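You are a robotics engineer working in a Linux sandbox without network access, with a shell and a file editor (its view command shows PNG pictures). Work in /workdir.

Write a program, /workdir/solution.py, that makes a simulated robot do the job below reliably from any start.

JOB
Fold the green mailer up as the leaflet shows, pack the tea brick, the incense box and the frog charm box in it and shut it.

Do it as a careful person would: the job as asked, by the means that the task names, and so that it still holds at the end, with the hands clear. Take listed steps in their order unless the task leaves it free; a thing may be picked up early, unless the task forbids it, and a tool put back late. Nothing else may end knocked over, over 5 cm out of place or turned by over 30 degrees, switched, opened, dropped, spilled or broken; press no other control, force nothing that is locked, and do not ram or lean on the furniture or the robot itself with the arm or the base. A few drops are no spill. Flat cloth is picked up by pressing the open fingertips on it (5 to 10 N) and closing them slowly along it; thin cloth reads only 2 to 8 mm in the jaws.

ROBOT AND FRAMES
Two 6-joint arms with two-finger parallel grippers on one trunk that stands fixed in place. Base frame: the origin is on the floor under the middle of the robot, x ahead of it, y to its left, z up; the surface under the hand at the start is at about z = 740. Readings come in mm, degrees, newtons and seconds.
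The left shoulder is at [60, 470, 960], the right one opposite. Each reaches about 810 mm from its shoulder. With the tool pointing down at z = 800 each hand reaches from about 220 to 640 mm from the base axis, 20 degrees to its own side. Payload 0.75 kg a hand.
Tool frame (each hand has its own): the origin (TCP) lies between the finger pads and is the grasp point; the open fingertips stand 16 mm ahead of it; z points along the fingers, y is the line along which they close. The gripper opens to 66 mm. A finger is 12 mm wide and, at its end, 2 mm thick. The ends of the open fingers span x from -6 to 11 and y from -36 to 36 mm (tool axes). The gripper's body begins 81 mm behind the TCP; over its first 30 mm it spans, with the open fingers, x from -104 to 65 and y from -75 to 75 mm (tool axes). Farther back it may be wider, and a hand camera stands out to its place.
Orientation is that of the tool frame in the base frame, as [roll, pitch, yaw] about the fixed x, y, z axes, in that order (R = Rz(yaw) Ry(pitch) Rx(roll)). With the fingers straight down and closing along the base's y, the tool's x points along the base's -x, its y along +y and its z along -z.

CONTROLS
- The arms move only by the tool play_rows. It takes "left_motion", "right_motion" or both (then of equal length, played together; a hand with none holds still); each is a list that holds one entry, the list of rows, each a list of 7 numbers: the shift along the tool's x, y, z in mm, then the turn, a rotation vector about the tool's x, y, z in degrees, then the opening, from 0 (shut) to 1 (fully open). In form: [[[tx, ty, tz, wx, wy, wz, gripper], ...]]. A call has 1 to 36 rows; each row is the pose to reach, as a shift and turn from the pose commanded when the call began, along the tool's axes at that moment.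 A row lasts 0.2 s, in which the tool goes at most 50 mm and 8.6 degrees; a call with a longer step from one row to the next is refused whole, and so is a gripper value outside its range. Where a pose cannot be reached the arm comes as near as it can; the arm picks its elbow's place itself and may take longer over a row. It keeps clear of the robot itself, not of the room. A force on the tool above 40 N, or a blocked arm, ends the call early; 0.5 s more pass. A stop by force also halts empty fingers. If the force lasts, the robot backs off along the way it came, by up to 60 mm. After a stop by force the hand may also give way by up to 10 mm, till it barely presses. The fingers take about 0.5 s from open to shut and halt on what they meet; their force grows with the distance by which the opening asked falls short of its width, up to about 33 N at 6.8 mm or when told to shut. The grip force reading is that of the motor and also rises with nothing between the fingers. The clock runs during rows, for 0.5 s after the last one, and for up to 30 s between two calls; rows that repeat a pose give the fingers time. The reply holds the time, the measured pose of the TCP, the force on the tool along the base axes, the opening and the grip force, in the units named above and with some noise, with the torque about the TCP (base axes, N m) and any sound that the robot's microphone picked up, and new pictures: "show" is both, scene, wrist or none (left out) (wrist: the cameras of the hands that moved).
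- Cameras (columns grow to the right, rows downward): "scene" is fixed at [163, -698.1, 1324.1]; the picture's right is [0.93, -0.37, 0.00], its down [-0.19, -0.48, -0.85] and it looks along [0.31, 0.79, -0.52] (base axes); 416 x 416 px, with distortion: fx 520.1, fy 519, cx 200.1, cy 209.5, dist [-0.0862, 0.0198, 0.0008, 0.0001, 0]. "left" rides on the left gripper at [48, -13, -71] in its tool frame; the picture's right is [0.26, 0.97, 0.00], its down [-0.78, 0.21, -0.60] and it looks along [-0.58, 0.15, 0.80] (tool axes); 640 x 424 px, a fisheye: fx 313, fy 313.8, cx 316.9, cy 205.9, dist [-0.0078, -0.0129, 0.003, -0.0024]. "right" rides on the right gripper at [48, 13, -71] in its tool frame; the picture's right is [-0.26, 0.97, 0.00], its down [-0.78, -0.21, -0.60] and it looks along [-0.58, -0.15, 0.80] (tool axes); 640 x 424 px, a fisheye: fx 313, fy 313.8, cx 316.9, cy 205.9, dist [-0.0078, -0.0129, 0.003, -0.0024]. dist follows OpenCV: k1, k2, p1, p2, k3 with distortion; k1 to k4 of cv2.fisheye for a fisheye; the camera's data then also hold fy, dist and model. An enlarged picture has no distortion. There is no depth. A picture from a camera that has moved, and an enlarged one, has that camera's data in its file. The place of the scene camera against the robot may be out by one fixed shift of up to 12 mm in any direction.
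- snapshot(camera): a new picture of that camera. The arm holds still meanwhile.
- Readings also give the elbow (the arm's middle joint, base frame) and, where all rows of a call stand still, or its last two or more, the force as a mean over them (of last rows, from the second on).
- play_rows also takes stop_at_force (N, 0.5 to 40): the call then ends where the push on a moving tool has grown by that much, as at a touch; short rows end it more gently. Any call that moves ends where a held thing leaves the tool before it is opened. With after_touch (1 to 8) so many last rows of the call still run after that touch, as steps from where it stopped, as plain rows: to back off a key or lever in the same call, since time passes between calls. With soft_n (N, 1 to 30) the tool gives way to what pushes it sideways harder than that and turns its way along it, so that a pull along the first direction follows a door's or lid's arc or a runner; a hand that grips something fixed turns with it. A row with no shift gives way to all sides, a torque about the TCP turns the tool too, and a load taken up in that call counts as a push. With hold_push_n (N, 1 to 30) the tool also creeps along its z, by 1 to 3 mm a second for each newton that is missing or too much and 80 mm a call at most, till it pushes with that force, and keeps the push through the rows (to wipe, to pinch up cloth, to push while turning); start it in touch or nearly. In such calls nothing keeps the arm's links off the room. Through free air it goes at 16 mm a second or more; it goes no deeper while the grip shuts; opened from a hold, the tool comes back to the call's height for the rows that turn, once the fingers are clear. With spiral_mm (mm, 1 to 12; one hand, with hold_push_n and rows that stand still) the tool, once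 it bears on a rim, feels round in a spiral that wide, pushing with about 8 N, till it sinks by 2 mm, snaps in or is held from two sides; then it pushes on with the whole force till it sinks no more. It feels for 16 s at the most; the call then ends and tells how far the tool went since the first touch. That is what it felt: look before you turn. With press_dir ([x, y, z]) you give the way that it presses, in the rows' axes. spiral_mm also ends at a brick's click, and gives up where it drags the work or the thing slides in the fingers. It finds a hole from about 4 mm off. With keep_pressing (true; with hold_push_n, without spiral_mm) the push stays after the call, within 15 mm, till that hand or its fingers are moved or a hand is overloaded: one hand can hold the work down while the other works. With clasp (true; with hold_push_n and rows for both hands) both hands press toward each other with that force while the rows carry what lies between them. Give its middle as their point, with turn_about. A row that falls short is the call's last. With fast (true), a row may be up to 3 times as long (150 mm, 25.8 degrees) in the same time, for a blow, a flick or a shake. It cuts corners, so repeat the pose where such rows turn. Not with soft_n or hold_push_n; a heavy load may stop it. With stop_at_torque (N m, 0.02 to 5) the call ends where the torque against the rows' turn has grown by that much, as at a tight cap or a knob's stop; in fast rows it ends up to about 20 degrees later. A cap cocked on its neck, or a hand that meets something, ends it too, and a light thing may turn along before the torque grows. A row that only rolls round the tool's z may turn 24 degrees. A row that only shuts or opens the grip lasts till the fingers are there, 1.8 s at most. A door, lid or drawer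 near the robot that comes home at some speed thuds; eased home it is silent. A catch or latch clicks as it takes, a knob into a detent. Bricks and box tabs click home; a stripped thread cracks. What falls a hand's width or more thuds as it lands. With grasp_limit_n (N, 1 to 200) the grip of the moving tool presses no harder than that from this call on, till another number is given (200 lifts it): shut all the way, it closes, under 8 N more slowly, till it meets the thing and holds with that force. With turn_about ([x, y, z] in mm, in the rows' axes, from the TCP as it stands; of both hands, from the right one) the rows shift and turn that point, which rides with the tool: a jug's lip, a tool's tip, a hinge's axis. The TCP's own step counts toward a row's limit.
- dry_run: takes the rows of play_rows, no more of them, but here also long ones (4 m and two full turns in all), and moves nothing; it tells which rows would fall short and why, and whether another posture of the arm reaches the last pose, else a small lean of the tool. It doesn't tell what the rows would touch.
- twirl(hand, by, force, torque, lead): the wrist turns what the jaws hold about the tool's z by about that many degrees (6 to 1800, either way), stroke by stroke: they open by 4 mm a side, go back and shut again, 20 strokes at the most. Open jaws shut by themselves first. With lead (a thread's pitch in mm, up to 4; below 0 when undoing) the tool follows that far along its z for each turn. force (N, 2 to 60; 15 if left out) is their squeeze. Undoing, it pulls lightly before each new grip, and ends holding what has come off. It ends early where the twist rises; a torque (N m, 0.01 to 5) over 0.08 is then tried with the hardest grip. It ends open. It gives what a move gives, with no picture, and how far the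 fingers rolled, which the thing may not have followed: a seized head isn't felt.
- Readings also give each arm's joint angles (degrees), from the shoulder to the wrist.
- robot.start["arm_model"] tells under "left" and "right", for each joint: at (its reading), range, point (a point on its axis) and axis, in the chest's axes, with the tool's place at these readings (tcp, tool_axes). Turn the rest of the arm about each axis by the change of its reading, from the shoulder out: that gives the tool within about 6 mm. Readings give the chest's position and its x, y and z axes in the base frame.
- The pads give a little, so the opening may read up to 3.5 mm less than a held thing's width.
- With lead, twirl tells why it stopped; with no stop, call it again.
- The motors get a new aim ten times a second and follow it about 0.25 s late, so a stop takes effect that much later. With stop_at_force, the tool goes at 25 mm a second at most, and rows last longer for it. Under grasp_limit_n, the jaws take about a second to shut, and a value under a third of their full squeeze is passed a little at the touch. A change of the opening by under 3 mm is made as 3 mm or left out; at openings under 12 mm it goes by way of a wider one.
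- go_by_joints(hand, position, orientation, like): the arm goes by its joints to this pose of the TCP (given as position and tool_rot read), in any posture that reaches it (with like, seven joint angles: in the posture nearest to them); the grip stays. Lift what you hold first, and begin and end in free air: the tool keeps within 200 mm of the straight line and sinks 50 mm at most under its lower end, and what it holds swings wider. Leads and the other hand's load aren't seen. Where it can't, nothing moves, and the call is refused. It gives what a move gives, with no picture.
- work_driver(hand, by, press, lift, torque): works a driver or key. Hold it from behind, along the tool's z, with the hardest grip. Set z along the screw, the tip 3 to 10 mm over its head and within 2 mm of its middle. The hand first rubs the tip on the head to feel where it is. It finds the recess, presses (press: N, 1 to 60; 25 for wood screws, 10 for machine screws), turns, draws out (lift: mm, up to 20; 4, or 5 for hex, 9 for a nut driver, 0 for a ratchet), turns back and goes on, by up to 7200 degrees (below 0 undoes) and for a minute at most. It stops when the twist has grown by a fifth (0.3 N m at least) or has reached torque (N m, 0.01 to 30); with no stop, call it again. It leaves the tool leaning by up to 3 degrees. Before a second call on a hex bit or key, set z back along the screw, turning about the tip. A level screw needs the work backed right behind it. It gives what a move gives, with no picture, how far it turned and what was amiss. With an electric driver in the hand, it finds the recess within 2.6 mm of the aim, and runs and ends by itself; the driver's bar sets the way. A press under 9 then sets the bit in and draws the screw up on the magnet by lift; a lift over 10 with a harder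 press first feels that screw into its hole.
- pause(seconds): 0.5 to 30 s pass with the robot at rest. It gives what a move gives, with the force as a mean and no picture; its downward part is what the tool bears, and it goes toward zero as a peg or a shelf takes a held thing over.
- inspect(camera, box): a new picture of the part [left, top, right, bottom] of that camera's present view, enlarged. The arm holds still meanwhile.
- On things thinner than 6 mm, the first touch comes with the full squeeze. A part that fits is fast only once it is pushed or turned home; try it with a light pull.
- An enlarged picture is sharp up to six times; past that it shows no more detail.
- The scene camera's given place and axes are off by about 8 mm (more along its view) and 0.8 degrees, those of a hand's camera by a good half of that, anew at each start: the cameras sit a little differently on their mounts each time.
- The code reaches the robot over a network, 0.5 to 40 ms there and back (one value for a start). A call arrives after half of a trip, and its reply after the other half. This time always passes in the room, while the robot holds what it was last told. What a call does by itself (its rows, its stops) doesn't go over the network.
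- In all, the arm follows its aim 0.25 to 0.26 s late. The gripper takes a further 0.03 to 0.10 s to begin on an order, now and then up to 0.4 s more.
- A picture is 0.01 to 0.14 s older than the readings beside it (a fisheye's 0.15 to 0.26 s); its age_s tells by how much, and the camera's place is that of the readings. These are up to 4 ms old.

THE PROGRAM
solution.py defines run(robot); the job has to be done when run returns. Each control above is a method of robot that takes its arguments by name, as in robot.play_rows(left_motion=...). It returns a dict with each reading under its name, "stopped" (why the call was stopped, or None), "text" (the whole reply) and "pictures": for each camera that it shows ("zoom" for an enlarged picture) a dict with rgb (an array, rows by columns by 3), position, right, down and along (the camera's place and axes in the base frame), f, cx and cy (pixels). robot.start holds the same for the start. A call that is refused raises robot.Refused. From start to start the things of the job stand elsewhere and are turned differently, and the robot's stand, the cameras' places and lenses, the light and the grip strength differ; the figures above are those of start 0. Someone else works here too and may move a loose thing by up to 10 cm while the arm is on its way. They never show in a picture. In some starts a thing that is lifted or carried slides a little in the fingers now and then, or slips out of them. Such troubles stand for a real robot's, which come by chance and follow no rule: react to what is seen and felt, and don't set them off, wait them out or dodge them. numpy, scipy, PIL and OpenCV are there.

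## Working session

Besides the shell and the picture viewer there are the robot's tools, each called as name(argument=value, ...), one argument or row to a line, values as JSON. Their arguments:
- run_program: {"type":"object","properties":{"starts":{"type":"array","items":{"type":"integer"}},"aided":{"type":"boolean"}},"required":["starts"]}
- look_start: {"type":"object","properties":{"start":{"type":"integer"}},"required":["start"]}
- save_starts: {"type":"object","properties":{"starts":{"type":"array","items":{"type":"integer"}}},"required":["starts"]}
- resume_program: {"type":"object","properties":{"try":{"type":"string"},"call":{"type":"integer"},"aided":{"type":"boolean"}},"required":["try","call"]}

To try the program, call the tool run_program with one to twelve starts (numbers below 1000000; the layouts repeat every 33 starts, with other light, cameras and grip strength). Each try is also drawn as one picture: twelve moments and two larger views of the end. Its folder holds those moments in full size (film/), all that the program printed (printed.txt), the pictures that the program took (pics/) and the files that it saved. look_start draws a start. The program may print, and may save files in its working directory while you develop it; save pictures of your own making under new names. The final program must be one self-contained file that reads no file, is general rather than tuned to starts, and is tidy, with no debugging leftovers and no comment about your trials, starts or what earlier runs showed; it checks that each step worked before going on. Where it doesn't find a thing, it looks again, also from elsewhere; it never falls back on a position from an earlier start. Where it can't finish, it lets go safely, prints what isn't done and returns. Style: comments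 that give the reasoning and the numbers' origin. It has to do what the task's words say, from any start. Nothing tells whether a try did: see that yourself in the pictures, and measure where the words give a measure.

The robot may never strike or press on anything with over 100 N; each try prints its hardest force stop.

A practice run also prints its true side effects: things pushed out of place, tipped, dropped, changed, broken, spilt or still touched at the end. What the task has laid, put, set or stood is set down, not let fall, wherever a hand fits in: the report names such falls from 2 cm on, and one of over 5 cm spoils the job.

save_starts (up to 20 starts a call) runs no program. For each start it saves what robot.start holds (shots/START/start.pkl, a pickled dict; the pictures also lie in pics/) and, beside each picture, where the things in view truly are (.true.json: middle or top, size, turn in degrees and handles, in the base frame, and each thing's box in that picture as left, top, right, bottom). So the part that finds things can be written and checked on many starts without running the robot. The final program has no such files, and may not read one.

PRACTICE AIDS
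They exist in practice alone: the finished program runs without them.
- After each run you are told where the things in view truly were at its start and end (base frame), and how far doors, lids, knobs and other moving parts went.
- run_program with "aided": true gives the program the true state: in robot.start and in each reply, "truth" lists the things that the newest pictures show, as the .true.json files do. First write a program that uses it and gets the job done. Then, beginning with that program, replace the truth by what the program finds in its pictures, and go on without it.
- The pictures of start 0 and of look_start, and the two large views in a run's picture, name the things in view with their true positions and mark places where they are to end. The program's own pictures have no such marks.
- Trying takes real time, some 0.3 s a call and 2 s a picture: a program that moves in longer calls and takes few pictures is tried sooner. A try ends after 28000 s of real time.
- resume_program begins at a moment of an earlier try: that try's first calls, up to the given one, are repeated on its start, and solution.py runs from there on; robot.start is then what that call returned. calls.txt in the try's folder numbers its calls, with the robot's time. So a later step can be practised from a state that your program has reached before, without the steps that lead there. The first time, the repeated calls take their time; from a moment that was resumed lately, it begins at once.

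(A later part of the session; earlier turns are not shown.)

```bash
cd /workdir; cat src/g_fold.py
```

```text
    # -- Helpers for all steps. Panels are named as for the left side: 1 is the own side, -1 the other.

    def key(self, name):
        return name if isinstance(name, str) else (name[0], name[1] * self.side)

    def fold(self, *names):
        return sum(self.mailer.folds[self.key(name)] for name in names)

    def shaped(self, shape):
        return self.mailer.changed({self.key(name): fold for name, fold in shape.items()})

    def expect(self, shape):
        self.mailer, self.earlier = self.shaped(shape), [self.mailer, *self.earlier]

    def placed(self, name, changes=()):
        return folded({**{panel: self.fold(panel) for panel in PANELS}, **dict(changes)})[name]

    def spot(self, name, point, changes=()):
        """Where a point of the flat blank's panel is, with the given creases changed."""
        axes, shift = self.placed(name, changes)
        return axes @ point + shift

    def riding(self, name, pose, changes=()):
        """A pose given against the flat blank's panel, carried along with it."""
        axes, shift = self.placed(name, changes)
        return Pose(axes @ pose.at + shift, axes @ pose.axes, pose.grip, axes @ pose.push)

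    def standing(self, without=()):
        """Points on whatever stands up from the table, save the named panels and items."""
        cloud = np.vstack([self.mailer.cloud([self.key(name) for name in without]),
                           *(points for name, points in self.things.items() if name not in without)])
        return cloud[cloud[:, 2] > TABLE + 8]

    def is_free(self, arm, stroke, need=6):
        """Whether the arm can make the stroke at ease, and without touching anything that stands."""
        ease, rows = self.rehearse(arm, stroke)
        cloud = self.obstacles(arm)
        cloud = cloud[cloud[:, 2] > TABLE + 8]
        return ease > 15 and all(hand_distance(*arm.pose(q), grip, cloud) > need for q, grip, _ in rows)

    def clearance(self, arm, stroke, cloud, avoid=np.zeros((0, 3))):
        """The least room in a stroke: at the joints, from deck, leaflet and table, from the cloud, and from the
        space that the other hand needs. Each is counted so that 15 is just enough."""
        room, rows = self.rehearse(arm, stroke)
        if room < 16:
            return room - 100
        for q, grip, _ in rows[::2]:
            at = arm.pose(q)
            points = hand_points(*at, grip)
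            room = min(room, deck_distance(points) + 5, leaflet_distance(points) + 30,
                       points[-len(BODY_POINTS):, 2].min() - TABLE + 10,
                       hand_distance(*at, grip, cloud) + 12, hand_distance(*at, grip, avoid) - 8)
        return room

    def ranked(self, arm, strokes, without=PANELS, avoid=np.zeros((0, 3))):
        """The strokes {(look, lean aside, ...): parts}, those first that leave the arm most room. They may touch the
        panels in `without`."""
        cloud = self.standing(without)
        scores = {stance: min(self.clearance(arm, sum(parts, []), cloud, avoid), 32) - abs(stance[1]) / 5
                  for stance, parts in strokes.items()}
        order = sorted(scores, key=scores.get, reverse=True)
        self.report('choose', order[0], scores[order[0]])
        return [strokes[stance] for stance in order if stance == order[0] or scores[stance] > 8]

    def lift_off(self, arm, step=None):
        """Takes the force off, then the hand away: back along its fingers, unless told otherwise."""
        pose = self.aim(arm).moved(push=NONE)
        step = -50 * pose.axes[:, 2] if step is None else step
        self.go(arm, pose)
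        self.go(arm, pose.moved(step / 5), pose.moved(step), speed=10)

    def let_go(self, arm):
        held = self.aim(arm).moved(push=NONE)
        if arm.gap > 1:
            self.go(arm, held, held, *[held.moved(grip=max(arm.grip, .45))] * 3, grasp_limit_n=200)
        self.lift_off(arm)

    def stand_back(self, arm):
        self.swing(arm, vec(*self.WATCH), 1)

    def hands_off(self):
        for arm in self.arms.values():
            if arm.push.any():
                self.let_go(arm)
        for arm in self.arms.values():
            self.stand_back(arm)

    def press(self, arm, force):
        """Leans on what lies under the hand."""
        arm.goal = arm.q.copy()
        self.play({arm: [(arm.goal, arm.grip, -k * force * UP) for k in (.5, 1)]})
        if abs(arm.force[2] - force) > 4:
            self.play({arm: [(arm.goal, arm.grip, arm.push + np.clip(arm.force[2] - force, -8, 8) * UP)]})
        self.report('press', (self.frame.T @ arm.force).round())

    def bear_down(self, arm, down, force):
        """Comes down through three poses, the last part slowly, and presses."""
        self.approach(arm, down)
        self.go(arm, down[1], speed=10)
        self.go(arm, down[2], speed=2)
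        self.press(arm, force)

    @staticmethod
    def on_rim(side):
        """The half open hand laid across a rolled side wall, its tips 4 mm short of the lid. The fingers bear on the
        rim with their edges, since a slanting tip can sink into that narrow strip and stick."""
        return Pose((-8, 83 * side, 75), upright(-90 * side, 0, 78 * side), .5)

    def check_hold(self, *pictures):
        """A hand that takes hold drags the mailer a little; more than that means that it has missed."""
        was = self.mailer
        self.locate(*pictures)
        if not self.other.push.any() or norm(self.mailer.origin - was.origin) > 15 or abs(wrap(self.mailer.yaw - was.yaw)) > 8:
            raise Trouble('the mailer is not where it was')

    def pin(self, points, stroke, shapes=(), force=24, stay=False):
        """The other hand pins the mailer to the table, at one of the points where it is clear of the own hand's
        stroke and of the shapes that the card will take. Returns whether there was such a place."""
        card = np.vstack([self.standing(), *(self.shaped(shape).cloud() for shape in shapes)])
        spot = self.mailer.origin + self.frame @ vec(*points[0], CARD)
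        card = card[(card[:, 2] > TABLE + 8) & (np.linalg.norm(card - spot, axis=1) > 14)]
        hand, held = self.sweep(self.own, stroke), self.aim(self.other)
        if held.push.any() and any(norm(held.at - (*point, CARD)) < 12 for point in points):
            if hand_distance(*self.to_base(held), 0, card) > 6 and hand_distance(*self.to_base(held), 0, hand) > 22:
                return True
        for pose in self.free_poses(self.other, points, hand, card)[:40]:
            for arm in self.arms.values():
                if arm.push.any():
                    self.let_go(arm)
            if not stay:
                self.stand_back(self.own)
            down = [pose.moved(-height * pose.axes[:, 2]) for height in (50, 12, 0)]
            if self.is_free(self.other, down[:2], 1):
                self.report('pin', pose.at, pose.axes[:, 2], hand_distance(*self.to_base(pose), 0, card))
                self.bear_down(self.other, down, force)
                if not stay:
                    self.check_hold()
                return True
        return False

    def prepare(self, strokes, points, shapes=(), without=PANELS, force=24, pinned=None):
        """Takes the best of the own hand's strokes for which the other can pin the mailer (during its first `pinned`
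        parts, or all), and goes to its start. Returns its parts."""
        for parts in self.ranked(self.own, strokes, without)[:5]:
            if self.pin(points, sum(parts[:pinned], []), shapes, force):
                self.approach(self.own, sum(parts, []))
                return parts
        raise Trouble('no place to hold the mailer')

    def sliding_poses(self, side):
        """Poses in which a hand can press on its side of the mailer, each with its merit."""
        if side in self.locked:
            return [(0, self.on_rim(side))]
        if self.fold('back') < 5:
            places, heading, per_lean = [(along, 115) for along in (0, 40, 85, 170)], -self.mailer.yaw, .1
        else:
            rise = np.cumsum([0] + [self.fold((name, side)) for name, _ in SIDE_CREASES])
            places = [(0, out) for out, creases in ((175, 3), (148, 1), (125, 1), (50, 0), (10, 0)) if rise[creases] < 5]
            heading, per_lean = 0, 0
        return [((out - along) / 100 + per_lean * lean, Pose((along, out * side, CARD + 1), rz(heading) @ upright(look, ahead, lean * side)))
                for (along, out), look, lean, ahead in itertools.product(places, range(0, 360, 30), (0, 12, 24), (0, -12))]

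    def slide(self, x, y, yaw):
        """Both hands press on the mailer and slide it to a new place. They turn with it unless it is flat."""
        self.hands_off()
        self.face(1)
        step, spin = self.frame.T @ (vec(x, y, TABLE) - self.mailer.origin), wrap(yaw - self.mailer.yaw)
        shares = np.r_[0, steps(0, 1, 1 / max(norm(step) / 8, abs(spin) / 2.5, 1))]
        twist, strokes = spin * (self.fold('back') >= 5), []
        for arm in (self.own, self.other):
            options, cloud = [], self.obstacles(arm)
            for merit, pose in self.sliding_poses(arm.sign):
                stroke = [pose.moved(at=rz(spin * k) @ pose.at + step * k, axes=rz(twist * k) @ pose.axes) for k in shares]
                moments = [self.to_base(stroke[k]) for k in (0, len(stroke) // 2, -1)]
                room = min(28, *(max(map(arm.ease, arm.postures(*at)), default=0) for at in moments))
                if room > 15:
                    # The blank may overhang the table's near edge, so it is pressed only where it is sure to lie.
                    room = min(room, hand_distance(*moments[0], pose.grip, cloud[cloud[:, 2] > TABLE + pose.at[2] + 4]) + 12,
                               *(min(deck_distance(hand_points(*at, 0)), at[0][0] - TABLE_EDGE + 5) for at in moments))
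                if room > 15:
                    options.append((room + merit, stroke))
            for _, stroke in sorted(options, key=lambda option: -option[0]):
                path = [stroke[0].moved(10 * UP - 50 * stroke[0].axes[:, 2]), *stroke]
                if self.rehearse(arm, path)[0] > 15 and self.is_free(arm, [path[0], path[1].moved(8 * UP)], 3):
                    break
            else:
                raise Trouble('the mailer lies out of reach')
            self.report('slide', stroke[0].at, stroke[0].axes[:, 2])
            strokes.append(stroke)
            self.approach(arm, path)
        self.go_both(*([s[0].moved(9 * UP)] for s in strokes), speed=10)
        self.go_both(*([s[0].moved(-2 * UP), s[0].moved(push=-13 * UP)] for s in strokes), speed=2)
        # The table's friction would hold the soft arms back: it is fed forward.
        self.go_both(*([b.moved(push=arm.push + 5 * (b.at - a.at) / max(norm(b.at - a.at), 1)) for a, b in zip(s, s[1:])]
                       for s, arm in zip(strokes, self.arms.values())))
        self.peek('slid')
        self.go_both(*([s[-1].moved(push=-6 * UP), s[-1], s[-1], s[-1].moved(-60 * s[-1].axes[:, 2])] for s in strokes), speed=8)
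        self.expect({'x': x, 'y': y, 'yaw': yaw})

    # -- Raising panels that lie flat

    def rim(self, flap, angle, height=0.):
        """The flap's edge, on its outer face, with the creases bent by `angle` in all."""
        return self.spot(flap.panel, vec(*flap.edge, height), dict.fromkeys(flap.creases, angle / len(flap.creases)))

    def scoop(self, flap, top, hold, preload):
        """Lifts a flap that lies flat. One finger is set on the table beside its cut edge, and the jaws press it
        against that edge with a limited force, so that friction carries the edge up."""
        arm, way, first = self.own, flap.way, max(self.fold(*flap.creases), 0)

        def rise(angle):
            return self.rim(flap, angle, CARD / 2) - self.rim(flap, first, CARD / 2)

        beside = self.rim(flap, first) * (1, 1, 0) + 7 * way
        path = [60 * UP, NONE, rise(top / 2), rise(top), rise(top) + 40 * UP]
        stroke, = self.prepare({stance: [[finger_at(beside + step, flap.tool(stance, 10), -way) for step in path]]
                                for stance in STANCES}, hold)
        self.go(arm, stroke[1].moved(12 * UP), speed=10)
        self.go(arm, stroke[1].moved(-UP), speed=2)
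        self.press(arm, 8)
        # The leaning jaw climbs as it closes, and would slip off the top of the edge: it is kept pressed down.
        holder, start = self.aim(self.other), self.aim(arm).moved(grip=0)
        touch = min(3, .4 * preload)
        self.go(arm, *[start.moved(push=-10 * UP - touch * way * k) for k in (0, 0, 0, .5, 1, 1, 1)], grasp_limit_n=touch)
        if arm.gap < 30:
            raise Trouble('the finger missed the edge')
        start = start.moved(-(66 - arm.gap) / 2 * sin(10) * UP)
        # The table holds the blank with only a quarter of the holder's force, so the holder pushes back.
        self.go(self.other, holder.moved(push=holder.push + .6 * preload * way))
        self.go(arm, *[start.moved(push=-10 * UP - preload * way * k) for k in (.5, .75, 1, 1)], grasp_limit_n=.5 * preload)
        self.peek('loaded')
        lever = norm(rise(first + 60))
        angles = first + np.cumsum(np.minimum(np.arange(60) / 2, 4)) * 57.3 / lever  # a gentle start, then 4 mm a row
        self.go(arm, *(start.moved(rise(a), push=min((a - first) / 4, preload / 5) * flap.along(a + 90) - preload * flap.along(.6 * a))
                       for a in [*angles[angles < top], top]))
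        self.peek('up')
        self.go_both([self.aim(arm).moved(push=NONE, grip=1)] * 3, [holder])
        self.go(arm, stroke[-1], speed=10, grasp_limit_n=200)
        self.expect(dict.fromkeys(flap.creases, set_after(top) / len(flap.creases)))

    def behind(self, flap, look, angle, lean, depth, grip):
        """A finger behind the flap, its tip `depth` past the edge. Till the flap leans away from the finger, its
        edge bears on the finger's face: the pad, or with the jaws shut the flank, which tapers by 25 degrees."""
        face = 90 - lean + (0 if grip else 25)
        tip = self.rim(flap, angle) - depth * flap.along(max(face, angle))
        tip[2] = max(tip[2], 6)
        return finger_at(tip, flap.tool(look, lean), -flap.way, grip)

    def cam(self, flap, stance, angles, leans, depth, grip):
        """Poses that take a raised flap through the angles by its edge. `leans` pairs angles with the hand's lean."""
        poses = [self.behind(flap, stance, a, np.interp(a, *leans), depth, grip) for a in angles]
        start = poses[0].moved(11 * flap.way)
        return [start.moved(50 * UP + 14 * flap.way), start, *poses]

    def arc(self, flap, stance, keys, grip=0):
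        """Poses of a fingertip on a flap's outer face, through keys of distance from the crease, angle and lean."""
        crease = PANELS[flap.creases[0]][2]
        hinge = vec(*flap.edge, CARD / 2) * (1 - np.abs(flap.way)) + crease * flap.way
        keys = np.array(keys, float)
        keys = [keys[0]] + [a + k * (b - a) for a, b in zip(keys, keys[1:]) for k in steps(0, 1, 5 / max(abs(b - a)[1], 5))]
        return [finger_at(hinge + radius * flap.along(angle) + 2.5 * flap.along(angle - 90), flap.tool(stance, lean),
                          -flap.way, grip) for radius, angle, lean in keys]

    def push_over(self, flap, hold, stances, stroke_for, forces=()):
        """Bends a wall over with the stroke, in the stance that suits it best, pressing it down before the way back."""
        there, back = self.prepare({stance: stroke_for(stance) for stance in stances}, hold,
                                   [dict.fromkeys(flap.creases, a) for a in steps(0, 165 if forces else 90, 15)])
        self.go(self.own, *there, speed=12)
        self.peek('there')
        for force in forces:
            self.go(self.own, *[there[-1].moved(push=-k * force * UP) for k in (.8, 1, 1)])
            self.peek(force)
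        self.go(self.own, *back, speed=12)
        self.expect(dict.fromkeys(flap.creases, 85))

    def lift_by(self, flap, crease, give, top, holds, last_lean):
        """Pinches a raised flap and pulls the panels that it hangs on up by it, about `crease`. That gives by some
        degrees already while the flap is stood up."""
        arm, first = self.own, self.fold(*flap.creases) - 10
        shares = np.maximum([self.fold(name) for name in flap.creases], 1)
        angles = [self.fold(crease) + give, *steps(self.fold(crease) + give, top, 5)]
        leans = np.interp(angles, (0, top / 2, top), (10, 5, last_lean))
        shapes = [{crease: a, **dict(zip(flap.creases, (90 - lean - a) * shares / shares.sum()))} for a, lean in zip(angles, leans)]
        grasp = vec(*flap.edge, CARD / 2) - 24 * flap.way

        def strokes(stance):
            grab = self.cam(flap, stance, [first, *steps(first, 80, 4)], [(30, 80), (22, 10)], 24, .7)
            return grab, [Pose(self.spot(flap.panel, grasp, shape), flap.tool(stance, lean)) for shape, lean in zip(shapes, leans)]
        grab, pull = self.prepare({stance: strokes(stance) for stance in STANCES}, holds[0], pinned=1)
        self.go(arm, *grab[1:], speed=10)
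        self.peek('cam')
        self.go(arm, *[finger_at(pull[0].at + 1.5 * flap.way, pull[0].axes, -flap.way, g) for g in (.6, .5, .4, .3, .2, .1, 0, 0)])
        self.expect(shapes[0])
        self.peek('pinched')
        if not .8 < arm.gap < 6:
            raise Trouble('the flap is not in the jaws')
        if not self.pin(holds[1], pull, shapes[::3], stay=True):
            raise Trouble('no place to hold the mailer')
        self.go(arm, *pull, speed=12)
        self.peek('pulled')
        rest = pull[int(len(pull) * .6)]
        self.go(arm, *pull[:int(len(pull) * .6):-1], rest, rest.moved(grip=.8), rest.moved(grip=.8))
        self.go(arm, rest.moved(60 * UP, grip=.8))
        self.expect({**{name: shapes[0][name] / 2 for name in flap.creases}, crease: set_after(top)})

    # -- The front and back walls and their ears

    def raise_back(self):
        flap = Flap(['back'], 'back', (LID, -35))
        over = [(56, min(self.fold('back') - 5, 70), 62), (56, 75, 56), (56, 100, 35), (58, 135, 10), (59, 158, 0)]

        def stroke(stance):
            poses = self.arc(flap, stance, over)
            away = [poses[0].moved(vec(90, 0, 30)), poses[0].moved(vec(40, 0, 0))]
            return away + poses, poses[::-1] + away[::-1]
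        self.push_over(flap, [(0, -145), (0, -152)], itertools.product((0, 45, -45, 90, -90, 112, -112), (0, 12, 24, 34)), stroke, (16, 23, 29))

    def raise_front(self):
        flap = Flap(['front'], 'front', (-117.8, -55))
        first = self.fold('front') - 10

        def stroke(stance):
            leans = [(60, 110, 135, 165), (12, 18, 28, 35)]
            lift = self.cam(flap, stance, [first, *steps(first, first + 12, 2), *steps(first + 12, 100, 4)], leans, 14, 1)
            over = [(54, 104, 18), (57, 135, 28), (58, 158, 35)]
            back = self.arc(flap, stance, over[::-1] + [(54, 70, 18)], .45)
            return lift + self.arc(flap, stance, over, .45), back + [back[-1].moved(60 * UP)]
        self.push_over(flap, [(0, -145), (10, -152)], STANCES, stroke, (16, 23, 29))

    def fold_ear(self, wall, top):
        """Sweeps an ear in with the shut hand, which lies well over to pass under the lid's wing. The push ends low
        on the ear, where it has little leverage to bend the wall back."""
        arm, ear, way = self.own, (wall + ' ear', 1), PANELS[wall][1][0]
        first = min(self.fold(ear) - 25, -35)

        def stroke(look, leans, headings):
            poses = []
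            for angle in [first, *steps(first, top, 6)]:
                shape = {ear: angle, wall: np.interp(angle, (-10, 50, 100, 150), (self.fold(wall), 85, 78, 68))}
                point = vec(way * (WALL + np.interp(angle, (80, 140), (27, 15))), EAR + 33, -2)
                axes = upright(look, 0, np.interp(angle, (60, top), leans))
                poses.append(Pose(self.spot(ear, point, shape), rz(way * np.interp(angle, (0, 70, top), headings)) @ axes))
            leave = poses[:-int((top - 65) / 6):-1]
            start = poses[0].moved(15 * way * X)  # well behind the ear, or the finger's flank would catch its edge
            return [start.moved(-60 * start.axes[:, 2]), start, *poses], leave + [leave[-1].moved(vec(0, 40, 40))]
        ends = {'back': [((55, 55), (-25, 5, 30)), ((55, 55), (-15, 10, 35))],
                'front': [((45, 35), (-8, 5, 25)), ((40, 25), (0, 15, 35))]}[wall]
        push, leave = self.prepare({(look, 0, *end): stroke(look, *end) for look in range(0, 360, 30) for end in ends},
                                   BASE_POINTS + [(0, -125)], without=['front', 'back', ear], force=19)
        self.go(arm, *push, speed=10)
        self.peek('in')
        self.go(arm, *leave)
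        self.expect({ear: set_after(top), wall: min(self.fold(wall), 70)})

    def stand_back_wall(self, side):
        """Folding the ears has bent the back wall out again: a push on the lid's wing stands it up."""
        self.face(side)
        first = self.fold('back') - 12

        def stroke(stance):
            axes = rz(-28) @ upright(stance[0], 0, 60 + stance[1] / 2)
            poses = [Pose(self.spot(('wing', 1), vec(WALL + 112, 116, -2), {'back': a}), axes) for a in [first, *steps(first, 96, 4)]]
            return [poses[0].moved(-50 * axes[:, 2]), *poses], [poses[-6], poses[-6].moved(-50 * axes[:, 2])]
        self.push_over(Flap(['back'], 'back', (LID, 0)), BASE_POINTS + [(0, -125)], itertools.product(range(0, 360, 30), ASIDE), stroke)

    # -- The side walls

    def hold_front(self, avoid, depth=17, force=10):
        """The other hand pinches the front wall, stands it up and bears down on it, which holds the whole box. The
        wall is kept 2 degrees short of upright: at 1 degree past, it jams the strip that tops a side wall."""
        arm, first = self.other, self.fold('front')

        def stroke(look, aside):
            # As far out as the finger's flank, which widens by 25 degrees, still misses the side wall.
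            y = -74 - depth * sin(aside) / cos(aside) + (3 + .47 * depth / cos(aside)) / cos(aside)

            def at(angle, grip=0.):
                pose = Pose((-117.8 + depth, y, CARD / 2), ry(-90) @ upright(look, 0, aside), grip)
                return self.riding('front', pose, {'front': angle})
            enter = at(first, .45)
            return [enter.moved(-45 * enter.axes[:, 2]), enter, at(first), at(first)], [at(a) for a in [first, *steps(first, 88, 3)]]
        strokes = {(look, 0, aside): stroke(look, aside) for look in (90, -90) for aside in (-25, -33, -40, -46)}
        enter, pull = self.ranked(arm, strokes, ['front'], avoid)[0]
        self.approach(arm, enter + pull)
        self.go(arm, *enter, speed=10)
        self.go(arm, *pull, *[pull[-1].moved(push=-force * UP)] * 2, speed=4)
        self.expect({'front': 88})
        self.peek('front held')
        self.check_hold()

    def over_side(self, y, z, lean, x, clear, force):
        """The inner finger's tip at (y, z), and the outer one at x, `clear` of the upright side wall or as wide as it
        goes."""
        axes = turn(-6 * Y) @ upright(180 + max(lean, 0), 0, lean)  # turned, or the wrist would meet its stop
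        across, jaws = vec(0, SIDE + CARD / 2 + clear - y, 68 - z), axes[:, 1] * np.sign(axes[1, 1])
        gap = np.clip(max(across @ jaws, across[1] / jaws[1]), 0, 66)
        return finger_at(vec(x - gap * jaws[0], y, z), axes, Y, gap / 66, -force * Y)

    def on_top_fold(self, side, top, depth, lean, force, slant):
        """The shut hand's flank, `depth` from the tip, on the fold over the side wall. It pushes down along that
        wall, or by `slant` further inward."""
        fold = self.spot(('top', 1), vec(-18, INNER, 0), zip(SIDE_CREASES, (side, top)))
        tip = fold - depth * vec(0, sin(lean), cos(lean)) + (1.5 + depth / 2) * vec(0, cos(lean), -sin(lean))
        axes = turn(-6 * Y) @ upright(180 + 1.3 * max(lean, 0), 0, lean)  # turned, or the wrist would meet its stop
        return Pose(tip, axes, 0, -force * vec(0, cos(side - slant), sin(side - slant)))

    def crease_stroke(self):
        """Of the two creases over a side wall, the one that gives first takes most of the bend, but the tab goes home
        only if both have been square. So the flank of the hand bears on the very fold between them: across the
        upright wall to crack the first crease, then along the leaning wall to iron it over."""
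        side, top, inner = (self.fold(name) for name in SIDE_CREASES)
        iron = [(55, 80, 16, -28, 20, -4), (42, 100, 16, -31, 22, -8), (42, 100, 16, -31, 22, -8), (46, 60, 16, -25, 0, 0)]
        if top > 30:
            rise, iron = [self.on_top_fold(side - 5, top, 16, -25, 0, 0)], [(side, top, 16, -25, 0, 0), (side, 85, 16, -25, 22, 0), *iron[1:]]
        else:
            rise = through(self.on_top_fold, (side - 5, top, 14, 26, 0, 0), (65, 3, 16, 26, 0, 0), (90, 3, 18, 0, 2, 70))
            iron = [(90, 3, 18, 0, 2, 70), (90, 22, 17, -10, 19, 70), (90, 45, 16, -22, 20, 62), (90, 40, 16, -22, 1, 62),
                    (62, 36, 16, -25, 0, 5), (61, 50, 16, -25, 14, 5), *iron]
        iron = through(self.on_top_fold, *iron)
        return [rise[0].moved(vec(0, 42, 75)), rise[0].moved(42 * Y), *rise], iron + [iron[-1].moved(vec(0, 25, 15)), iron[-1].moved(vec(0, 25, 60))]

    def roll_stroke(self):
        """The open hand sweeps in above the ears till its outer finger has the side wall upright; only then can the inner
        wall pass the ears. The inner finger takes it round, low down, or the tab would jam on the floor."""
        sweep = through(self.over_side, (148, 77, 26, -26, 150, 0), (90, 77, 26, -26, 90, 0), (60, 77, 31, -26, 30, 0),
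                        (42, 77, 31, -26, 3, 2), (42, 77, 31, -26, -1.5, 5))
        keys = [(-6, 39, 31, -26, 5), (10, 41, 14, -26, 5), (26, 44, -3, -24, 3), (45, 50, -5, -15, 1), (75, 59, -5, -6, 0),
                (88, 59, -5, -4, 0)]
        arc = [(81.5 - 2.5 * sin(a) - reach * cos(a), 69 + 2.5 * cos(a) - reach * sin(a), lean, x, -1.5, force)
               for a, reach, lean, x, force in keys]
        return [sweep[0].moved(60 * UP), *sweep], through(self.over_side, *arc)

    def stays_rolled(self):
        """A side wall that has sprung back is seen edge on from the watch posture, so the hand also looks down from
        where it is. What is rolled in cannot be seen, but only that keeps the side wall upright."""
        rolled = dict(zip(SIDE_CREASES, (90, 90, 90)))
        self.expect(dict(zip(SIDE_CREASES, (50, 50, 60))))
        self.expect(rolled)
        self.earlier = self.earlier[:1]
        self.check_hold(self.picture(self.own))
        if self.fold(('side', 1)) > 75:
            self.mailer = self.shaped(rolled)
            return True
        self.locked.discard(self.side)
        return False

    def roll_over(self):
        """Rolls the inner wall over, squeezes it to the side wall and presses both down."""
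        arm, (rise, iron), (sweep, arc), holder = self.own, self.crease_stroke(), self.roll_stroke(), self.aim(self.other)
        self.approach(arm, rise + iron + sweep + arc)
        self.go(arm, *rise, speed=10)
        for part, tag in ((iron, 'ironed'), (sweep, 'stood'), (arc[:9], 'rolled'), (arc[9:], 'over')):
            rows = self.track(arm, part, 15)
            back = [(self.other.goal, 0, self.frame @ holder.push - .75 * push * (1, 1, 0)) for _, _, push in rows]
            self.play({arm: rows, self.other: back})
            self.peek(tag)
        clamp = Pose((-2, 85, 14), turn(-6 * Y) @ upright(180))
        self.go(arm, arc[-1].moved(grip=0), arc[-1].moved(grip=0), clamp, clamp)
        for squeeze, forces in ((10, (10, 18, 24, 24)), (19, (12, 22, 29, 29))):
            if self.side not in self.locked:
                self.go(arm, clamp, clamp, *(clamp.moved(push=-force * UP) for force in forces), grasp_limit_n=squeeze)
                self.peek('down')
                self.go(arm, clamp, clamp)
        self.go(arm, *(clamp.moved(grip=grip) for grip in (.2, .3, .4, .5, .5)), grasp_limit_n=200)
        self.lift_off(arm, 90 * UP)

    def press_home(self):
        """Presses on top of the rolled wall till its tab clicks."""
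        arm, top = self.own, Pose((0, 83, 70), turn(-12 * Y) @ upright(180, 0, 8))
        self.approach(arm, [top.moved(40 * UP), top])
        self.go(arm, top.moved(10 * UP))
        self.go(arm, top, speed=2)
        for force in (12, 21, 27):
            self.go(arm, *[top.moved(push=-force * UP)] * 2)
            self.peek(force)
            if force > 20 and self.side in self.locked:
                break
        self.lift_off(arm)

    def roll_side(self, last_try):
        if not self.other.push.any() or self.aim(self.other).at[2] < 30:
            self.hands_off()
            self.locate()
            stroke = sum(self.crease_stroke() + self.roll_stroke(), [])
            self.hold_front(self.sweep(self.own, stroke + [stroke[-1].moved(90 * UP, grip=.5)]), force=14)
        if self.fold(('side', 1)) < 75:
            self.locked.discard(self.side)
            self.roll_over()
            if not self.stays_rolled():
                return
        self.press_home()
        # A wall that stays through press after press is home, even if its click went unheard.
        if self.stays_rolled() and (self.side in self.locked or last_try):
            hidden = [*SIDE_CREASES, ('front ear', 1), ('back ear', 1)]
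            self.mailer = self.shaped(dict.fromkeys([*hidden, 'front', 'back'], 90))
            self.creases = [name for name in self.creases if name not in map(self.key, hidden)]
            self.locked.add(self.side)
            self.let_go(self.other)
```

```bash
cd /workdir; cat dev/tru.py; cat dev/hold.py; python3 dev/tru.py 110_start64:686:732 | cut -c1-200 | head -60
```

```text
# tru.py run_start n0 n1 keys...
exec(open('/workdir/dev/ds.py').read())
for arg in sys.argv[1:]:
    d,n0,n1=arg.split(':'); L=pickle.load(open(f'/workdir/runs/{d}/log.pkl','rb')); print(arg)
    for e in L:
        if int(n0)<=e['n']<=int(n1) and e.get('truth'):
            f={short(TRUE[k]):t['now'] for t in e['truth'] for k in [t['name'].replace('green mailer ','')] if k in TRUE}
            s='+' if e['side']>0 else '-'
            print(' ',e['n'],*[f"{k}={f.get(k,'?')}" for k in ('front','back','lid','FE'+s,'BE'+s,'S'+s,'T'+s,'I'+s,'W'+s)])
# hold.py run_start n0 n1 side : the hand's tip in the true mailer frame
exec(open('/workdir/dev/ds.py').read())
d,n0,n1,k=sys.argv[1],int(sys.argv[2]),int(sys.argv[3]),int(sys.argv[4])
L=pickle.load(open(f'/workdir/runs/{d}/log.pkl','rb'))
class R: start=L[0] if 'arm_model' in L[0] else pickle.load(open('/workdir/shots/14/start.pkl','rb'))
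b=Dev(R); b.T={}
for e in L:
    for t in e.get('truth') or []: b.T[t['name'].replace('green mailer ','')]=dict(t,n=e['n'])
    if n0<=e['n']<=n1 and e['control']!='snapshot':
        b.off=e['off']; b.n=e['n']; b.mailer=Mailer(*e['mailer']); b.mailer=b.truth(); a=b.arms[k]; a.__dict__.update(e['arm'][k]); w=b.where(a); F=rz(b.mailer.yaw).T@e.get(a.name+'_wrist_force',NONE)
        print(e['n'],e['control'][:4],'tip',fm(w.at,1),'aim',fm(b.aim(a).at,1),'z',fm(w.axes[:,2],2),'y',fm(w.axes[:,1],2),'gap',a.gap,'F',fm(F),'m',fm((b.mailer.x,b.mailer.y,b.mailer.yaw),1),'tilt',b.T['green mailer']['tilt'],b.changes())
110_start64:686:732
  686 front=89.4 back=90.0 lid=-0.0 FE+=? BE+=? S+=? T+=94.9 I+=? W+=?
  687 front=89.4 back=90.0 lid=-0.0 FE+=? BE+=? S+=? T+=94.9 I+=? W+=?
  688 front=89.4 back=90.0 lid=-0.0 FE+=? BE+=? S+=? T+=? I+=? W+=0.0
  689 front=? back=? lid=-0.9 FE+=? BE+=89.4 S+=? T+=94.9 I+=84.5 W+=166.2
  690 front=? back=? lid=-1.9 FE+=? BE+=89.4 S+=? T+=94.8 I+=84.5 W+=167.4
  691 front=89.5 back=89.9 lid=-1.2 FE+=? BE+=? S+=? T+=94.8 I+=? W+=90.9
  692 front=89.5 back=89.9 lid=-1.2 FE+=? BE+=? S+=? T+=? I+=? W+=90.9
  693 front=89.5 back=89.9 lid=-1.2 FE+=? BE+=? S+=? T+=? I+=? W+=90.9
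  694 front=89.5 back=89.9 lid=-1.2 FE-=89.4 BE-=89.4 S-=89.6 T-=94.9 I-=84.5 W-=-1.3
  695 front=89.5 back=89.9 lid=-1.2 FE-=89.4 BE-=89.4 S-=89.6 T-=94.9 I-=84.5 W-=-1.3
  696 front=89.5 back=89.9 lid=-1.2 FE-=89.4 BE-=89.4 S-=89.6 T-=94.9 I-=84.5 W-=-1.3
  697 front=? back=89.9 lid=-1.2 FE-=89.4 BE-=89.4 S-=89.6 T-=94.9 I-=84.5 W-=-1.3
  698 front=89.5 back=89.9 lid=-1.2 FE-=89.4 BE-=89.4 S-=89.6 T-=94.9 I-=84.5 W-=-1.3
  699 front=? back=? lid=? FE-=89.4 BE-=89.4 S-=89.6 T-=94.9 I-=84.5 W-=-1.3
  700 front=89.5 back=? lid=-1.2 FE-=89.4 BE-=89.4 S-=89.6 T-=94.9 I-=84.5 W-=-1.3
  701 front=89.5 back=89.9 lid=-1.2 FE-=89.4 BE-=89.4 S-=89.6 T-=94.9 I-=84.5 W-=-1.3
  702 front=89.5 back=89.9 lid=-1.2 FE-=? BE-=? S-=? T-=? I-=? W-=-1.3
  703 front=89.5 back=89.9 lid=-1.2 FE-=? BE-=? S-=? T-=94.9 I-=? W-=?
  704 front=89.5 back=89.9 lid=-1.2 FE-=? BE-=? S-=? T-=94.9 I-=? W-=?
  705 front=89.5 back=89.9 lid=-1.1 FE-=? BE-=? S-=? T-=94.9 I-=? W-=?
  706 front=89.5 back=89.9 lid=-1.1 FE-=? BE-=? S-=? T-=94.9 I-=? W-=?
  707 front=89.5 back=89.9 lid=-1.1 FE-=? BE-=? S-=? T-=? I-=? W-=-1.3
  708 front=? back=? lid=-2.0 FE-=? BE-=89.4 S-=? T-=94.8 I-=? W-=155.8
  709 front=? back=? lid=-1.3 FE-=? BE-=89.4 S-=? T-=94.8 I-=? W-=169.3
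  710 front=89.5 back=89.2 lid=-1.2 FE-=? BE-=? S-=? T-=94.8 I-=? W-=92.6
  711 front=89.5 back=89.3 lid=-1.2 FE-=? BE-=? S-=? T-=? I-=? W-=92.6
  712 front=89.5 back=89.3 lid=-1.2 FE-=? BE-=? S-=? T-=? I-=? W-=92.6
  713 front=89.5 back=89.3 lid=-1.2 FE-=? BE-=? S-=? T-=? I-=? W-=92.6
  714 front=89.5 back=? lid=10.5 FE-=? BE-=? S-=? T-=94.7 I-=? W-=92.6
  715 front=89.5 back=? lid=10.4 FE-=? BE-=? S-=? T-=94.7 I-=? W-=92.6
  716 front=89.5 back=91.1 lid=10.9 FE-=? BE-=? S-=? T-=? I-=? W-=92.6
  717 front=? back=91.2 lid=8.5 FE-=? BE-=? S-=? T-=94.7 I-=? W-=92.6
  718 front=? back=91.2 lid=8.5 FE-=? BE-=? S-=? T-=94.7 I-=? W-=92.6
  719 front=? back=91.2 lid=8.5 FE-=? BE-=? S-=? T-=94.7 I-=? W-=92.6
  720 front=? back=91.2 lid=8.4 FE-=? BE-=? S-=? T-=94.7 I-=? W-=92.6
  721 front=? back=91.2 lid=4.8 FE-=? BE-=? S-=? T-=94.6 I-=? W-=92.5
  722 front=89.5 back=91.2 lid=7.4 FE-=? BE-=? S-=? T-=94.6 I-=? W-=92.4
  723 front=89.5 back=91.1 lid=6.2 FE-=? BE-=? S-=? T-=94.6 I-=? W-=92.4
  724 front=89.5 back=91.1 lid=6.2 FE-=? BE-=? S-=? T-=94.6 I-=? W-=92.4
  725 front=? back=91.1 lid=1.7 FE-=? BE-=? S-=? T-=94.6 I-=? W-=92.4
  726 front=89.5 back=91.1 lid=1.7 FE-=? BE-=89.5 S-=89.6 T-=94.6 I-=84.8 W-=92.4
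  727 front=89.5 back=91.1 lid=1.7 FE-=? BE-=89.5 S-=89.6 T-=94.6 I-=84.8 W-=92.4
  728 front=89.5 back=91.1 lid=1.7 FE-=? BE-=89.5 S-=89.6 T-=94.6 I-=84.8 W-=92.4
  729 front=? back=? lid=-0.4 FE-=89.4 BE-=89.4 S-=89.6 T-=94.6 I-=84.8 W-=80.9
  730 front=? back=? lid=-0.4 FE-=89.4 BE-=89.4 S-=89.6 T-=94.6 I-=84.8 W-=80.9
  731 front=? back=? lid=-0.4 FE-=89.4 BE-=89.4 S-=89.6 T-=94.6 I-=84.8 W-=80.9
  732 front=? back=? lid=-0.4 FE+=? BE+=89.4 S+=? T+=94.7 I+=? W+=73.3
```

```bash
cd /workdir; cat src/c_card.py; cat src/mk.sh; cat src/t4.py
```

```text
# ---------------------------------------------------------------------------------------------------------------
# The mailer
#
# Its frame has the origin on the table under the middle of the base, x toward the lid and y to the left. The
# die-cut was measured in enlarged pictures of the flat blank. The card is 3 mm thick and hinges about its middle.

CARD = 3.0
WALL, LID, TUCK, TUCK_END = 50.5, 117.6, 215.0, 277.7  # creases and end along x
EAR, WING, SIDE, TOP, INNER, INNER_END = 84.9, 77.1, 88.3, 155.2, 162.1, 228.1  # and along y
SIDE_CREASES = [('side', 1), ('top', 1), ('inner', 1)]
# Where the mailer is worked on (x, y, yaw): aslant while it is flat and long, then square before the robot.
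SLANT_PLACES, SQUARE_PLACE = [(350, -8, 45), (350, 8, -45)], (396, 0, 0)
BASE_POINTS = [(6, -40), (6, -20), (0, -40), (0, -20), (0, -55)]


def both(half):
    return half + [(x, -y) for x, y in half[::-1]]


def mirrored(outline, x=1, y=1):
    return [(a * x, b * y) for a, b in outline][::x * y]


def die_cut():
    """For each panel: the one it hangs on, the way from that to it, its crease's distance that way, its outline."""
    ear = [(116, EAR), (114.6, 106.7), (99.8, 132.1), (58, 132.1), (54.1, 128.2), (53.8, EAR)]
    wing = [(210.2, WING), (189.2, 135.8), (162, 135.8), (138.9, 115.7), (126.6, 99.5), (121.3, 85.1), (120.3, WING)]
    panels = {
        'base': (None, X, 0, both([(WALL, SIDE), (-WALL, SIDE)])),
        'front': ('base', -X, WALL, both([(-WALL, 86), (-117.8, 86), (-117.8, 10.8), (-110, 7.7), (-107, 2)])),
        'back': ('base', X, WALL, both([(LID, 86), (WALL, 86)])),
        'lid': ('back', X, LID, both([(TUCK, 78.1), (LID, 78.1)])),
        'tuck': ('lid', X, TUCK, both([(TUCK_END, 51.1), (274.6, 61.4), (266.3, 69.6), (255.8, 72.8), (TUCK, 72.8)]))}
    for s in (1, -1):
        panels['front ear', s] = ('front', s * Y, EAR, mirrored(ear, -1, s))
        panels['back ear', s] = ('back', s * Y, EAR, mirrored(ear, 1, s))
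        panels['wing', s] = ('lid', s * Y, WING, mirrored(wing, 1, s))
        panels['side', s] = ('base', s * Y, SIDE, mirrored([(52, SIDE), (52, TOP), (-52, TOP), (-52, SIDE)], 1, s))
        panels['top', s] = (('side', s), s * Y, TOP, mirrored([(48, TOP), (48, INNER), (-48, INNER), (-48, TOP)], 1, s))
        panels['inner', s] = (('top', s), s * Y, INNER, mirrored(
            [(48, INNER), (45, INNER_END), (9, INNER_END), (8, 231.2), (-8, 231.2), (-9, INNER_END), (-45, INNER_END),
             (-48, INNER)], 1, s))
    return {name: (parent, way, crease, np.c_[outline, np.full(len(outline), CARD / 2)])
            for name, (parent, way, crease, outline) in panels.items()}


def fill(outline, spacing=7):
    """Points over a flat panel and along its edges."""
    low, high = outline.min(0), outline.max(0)
    contour = outline[:, :2].astype(np.float32)
    inside = [(x, y, CARD / 2) for x in np.arange(low[0], high[0], spacing) for y in np.arange(low[1], high[1], spacing)
              if cv2.pointPolygonTest(contour, (x, y), False) > 0]
    edges = [np.linspace(a, b, int(norm(b - a) / spacing) + 2) for a, b in zip(outline, np.roll(outline, -1, 0))]
    return np.vstack([np.reshape(inside, (-1, 3))] + edges)


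PANELS = die_cut()
PANEL_POINTS = {name: fill(panel[3]) for name, panel in PANELS.items()}
CREASES = list(PANELS)[1:]  # each is named after the panel that it carries
FURTHER_CREASES = {'back': ['lid'], 'lid': ['tuck'], **{('side', s): [('top', s), ('inner', s)] for s in (1, -1)},
                   **{('top', s): [('inner', s)] for s in (1, -1)}}  # the parallel ones that each carries


def fold_range(name):
    """The angles that a crease can take."""
    return {'front': (-1, 165), 'back': (-1, 165), 'lid': (-30, 100), 'side': (-1, 92), 'top': (-6, 115), 'inner': (-6, 125)}.get(
        name if isinstance(name, str) else name[0], (-35, 175))


def folded(folds, axes=np.eye(3), shift=NONE):
    """For each panel the turn and shift that take it from the flat blank to its place."""
    placed = {None: (axes, shift)}
    for name, (parent, way, crease, _) in PANELS.items():
        axes, shift = placed[parent]
        hinge, fold = way * crease + UP * CARD / 2, turn(np.cross(way, UP) * folds.get(name, 0))
        placed[name] = axes @ fold, shift + axes @ (hinge - fold @ hinge)
    return placed


def set_after(angle):
    """Where a crease comes to rest after being bent this far: it keeps a good half, beyond the first 10 degrees."""
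    return .57 * max(angle - 10, 0)


class Flap:
    """Creases that are bent together, and the point of a panel's cut edge by which they are worked."""

    def __init__(self, creases, panel, edge):
        self.creases, self.panel, self.edge = creases, panel, edge
        self.way = PANELS[panel][1]

    def along(self, angle):
        """The way from the crease to the edge, when the flap is bent by `angle`."""
        return self.way * cos(angle) + UP * sin(angle)

    def tool(self, stance, lean):
        """A hand that leans the flap's way. The stance tells how far it looks, and leans, to the left of that."""
        look, aside = stance
        return turn(np.cross(UP, self.way) * lean) @ rz(atan2(self.way[1], self.way[0])) @ upright(look, 0, aside)


class Mailer:
    """Where the mailer lies and how far each crease is folded."""

    def __init__(self, x, y, yaw, folds=()):
        self.x, self.y, self.yaw = x, y, yaw
        self.folds = {**dict.fromkeys(PANELS, 0.0), **dict(folds)}

    @property
    def origin(self):
        return vec(self.x, self.y, TABLE)

    def changed(self, changes):
        """A copy with other values for 'x', 'y', 'yaw' or folds."""
        place = [changes.get(k, getattr(self, k)) for k in ('x', 'y', 'yaw')]
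        return Mailer(*place, {name: changes.get(name, fold) for name, fold in self.folds.items()})

    def value(self, key):
        return self.folds[key] if key in self.folds else getattr(self, key)

    def placements(self):
        return folded(self.folds, rz(self.yaw), self.origin)

    def cloud(self, without=()):
        placed = self.placements()
        return np.vstack([points @ placed[name][0].T + placed[name][1] for name, points in PANEL_POINTS.items()
                          if name not in without] + [np.zeros((0, 3))])


ASIDE = (0, 12, -12, 24, -24)
STANCES = list(itertools.product((90, -90), ASIDE))  # in which the jaws close across a flap's edge
FRONT_FLAP = Flap(['front'], 'front', (-117.8, 45))
TUCK_FLAP = Flap(['tuck'], 'tuck', (TUCK_END, 20))
INNER_FLAP = Flap(SIDE_CREASES[1:], ('inner', 1), (22, INNER_END))


class Item:
    """One of the three small boxes. Its yaw is that of its long side; the jaws close across that."""

    def __init__(self, name, size, text, hues):
        self.name, self.size, self.text, self.hues = name, vec(*size), text, hues
        self.at, self.yaw = None, 0.  # the middle of its underside, in the base frame

    def cloud(self):
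        half = self.size * (.5, .5, 0)
        return block_points(-half, self.size - half, 8) @ rz(self.yaw).T + self.at

    def looks(self, x, y):
        """For each of its hues: how much of it there is at these points of its top, and where that counts. Each box
        bears the same frog's head, scaled to its width, over a line of text."""
        length, width, _ = self.size
        u, v, inset = np.abs(x) / width, y / width, np.minimum(length / 2 - np.abs(x), width / 2 - np.abs(y))
        eye = np.hypot(u - .142, v - .27)
        ink = ((np.hypot(u / .277, (v - .107) / .18) < 1) | (eye < .092)) & (eye > .045)
        ink = ink + .5 * (np.abs(x) < self.text[0] / 2) * (np.abs(y + .278 * width) < self.text[1] / 2)
        return {hue: look for hue, look in zip(self.hues, (((inset > 0) - ink, inset > -6), (ink, inset > 2))) if hue}


# Name, size, the length and height of the text on top, and the hues of box and print that stand out from the table.
ITEMS = [('tea brick', (75, 46, 17), (61, 6.4), (None, 'red')), ('incense box', (70, 36, 16), (48, 8), ('purple', None)),
         ('frog charm box', (48, 44, 17), (40, 4.2), ('yellow', 'green'))]

#!/bin/bash
# [ST="088_start25@382 088_start5@side1"] mk.sh trial.py embeds those states;  mk.sh alone builds the final program
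cd /workdir/src; cat [a-s]_*.py > ../solution.py
if [ -n "$1" ]; then
  if [ -n "$ST" ]; then python3 - >> ../solution.py <<PY
import glob,sys,os,pickle
out=[]
for spec in '$ST'.split():
    d,name=spec.split('@'); d='/workdir/runs/'+d; marks=[l.split() for l in open(d+'/marks.txt')]
    n=int(name if name.isdigit() else dict(marks)[name]); f=f'{d}/at_{n}.pkl'
    if not os.path.exists(f):
        st=pickle.load(open(d+'/state_%s.pkl'%[m for m,c in marks if int(c)<=n][-1],'rb'))
        e=[x for x in pickle.load(open(d+'/log.pkl','rb')) if x['n']==n][0]
        if name.isdigit():
            for k in(1,-1): st['arms'][k].update(e['arm'][k])
            st['mailer']=e['mailer']; st['rest'].update(n=n,side=e['side'],seen={},t=e.get('time',0))
        pickle.dump(st,open(f,'wb'))
    out.append(open(f,'rb').read()); print(spec,n,file=sys.stderr)
print('STATE=',out)
PY
  fi
  cat z_dev.py "$@" >> ../solution.py
fi
python3 -m py_compile ../solution.py
def trial(b):
    if not b.T and 'STATE' not in globals():
        m=b.mailer
        b.mailer=Mailer(m.x,m.y,m.yaw,{'front':90,'back':90,'lid':0,'tuck':15,**{(w,s):90 for w in('front ear','back ear','side','top','inner') for s in(1,-1)}}); b.locked={1,-1}; b.station=SQUARE_PLACE
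        b.creases=['front','back','lid','tuck',('wing',1),('wing',-1)]
        for i,p in zip(b.items,((400,270),(330,-290),(480,-280))): i.at=vec(*p,TABLE); i.yaw=0; b.things[i.name]=i.cloud()
        if os.environ.get('NOKEEP'): b.station=None
    for step in(b.pack,b.close_lid):
        step(); b.mark(step.__name__)
```

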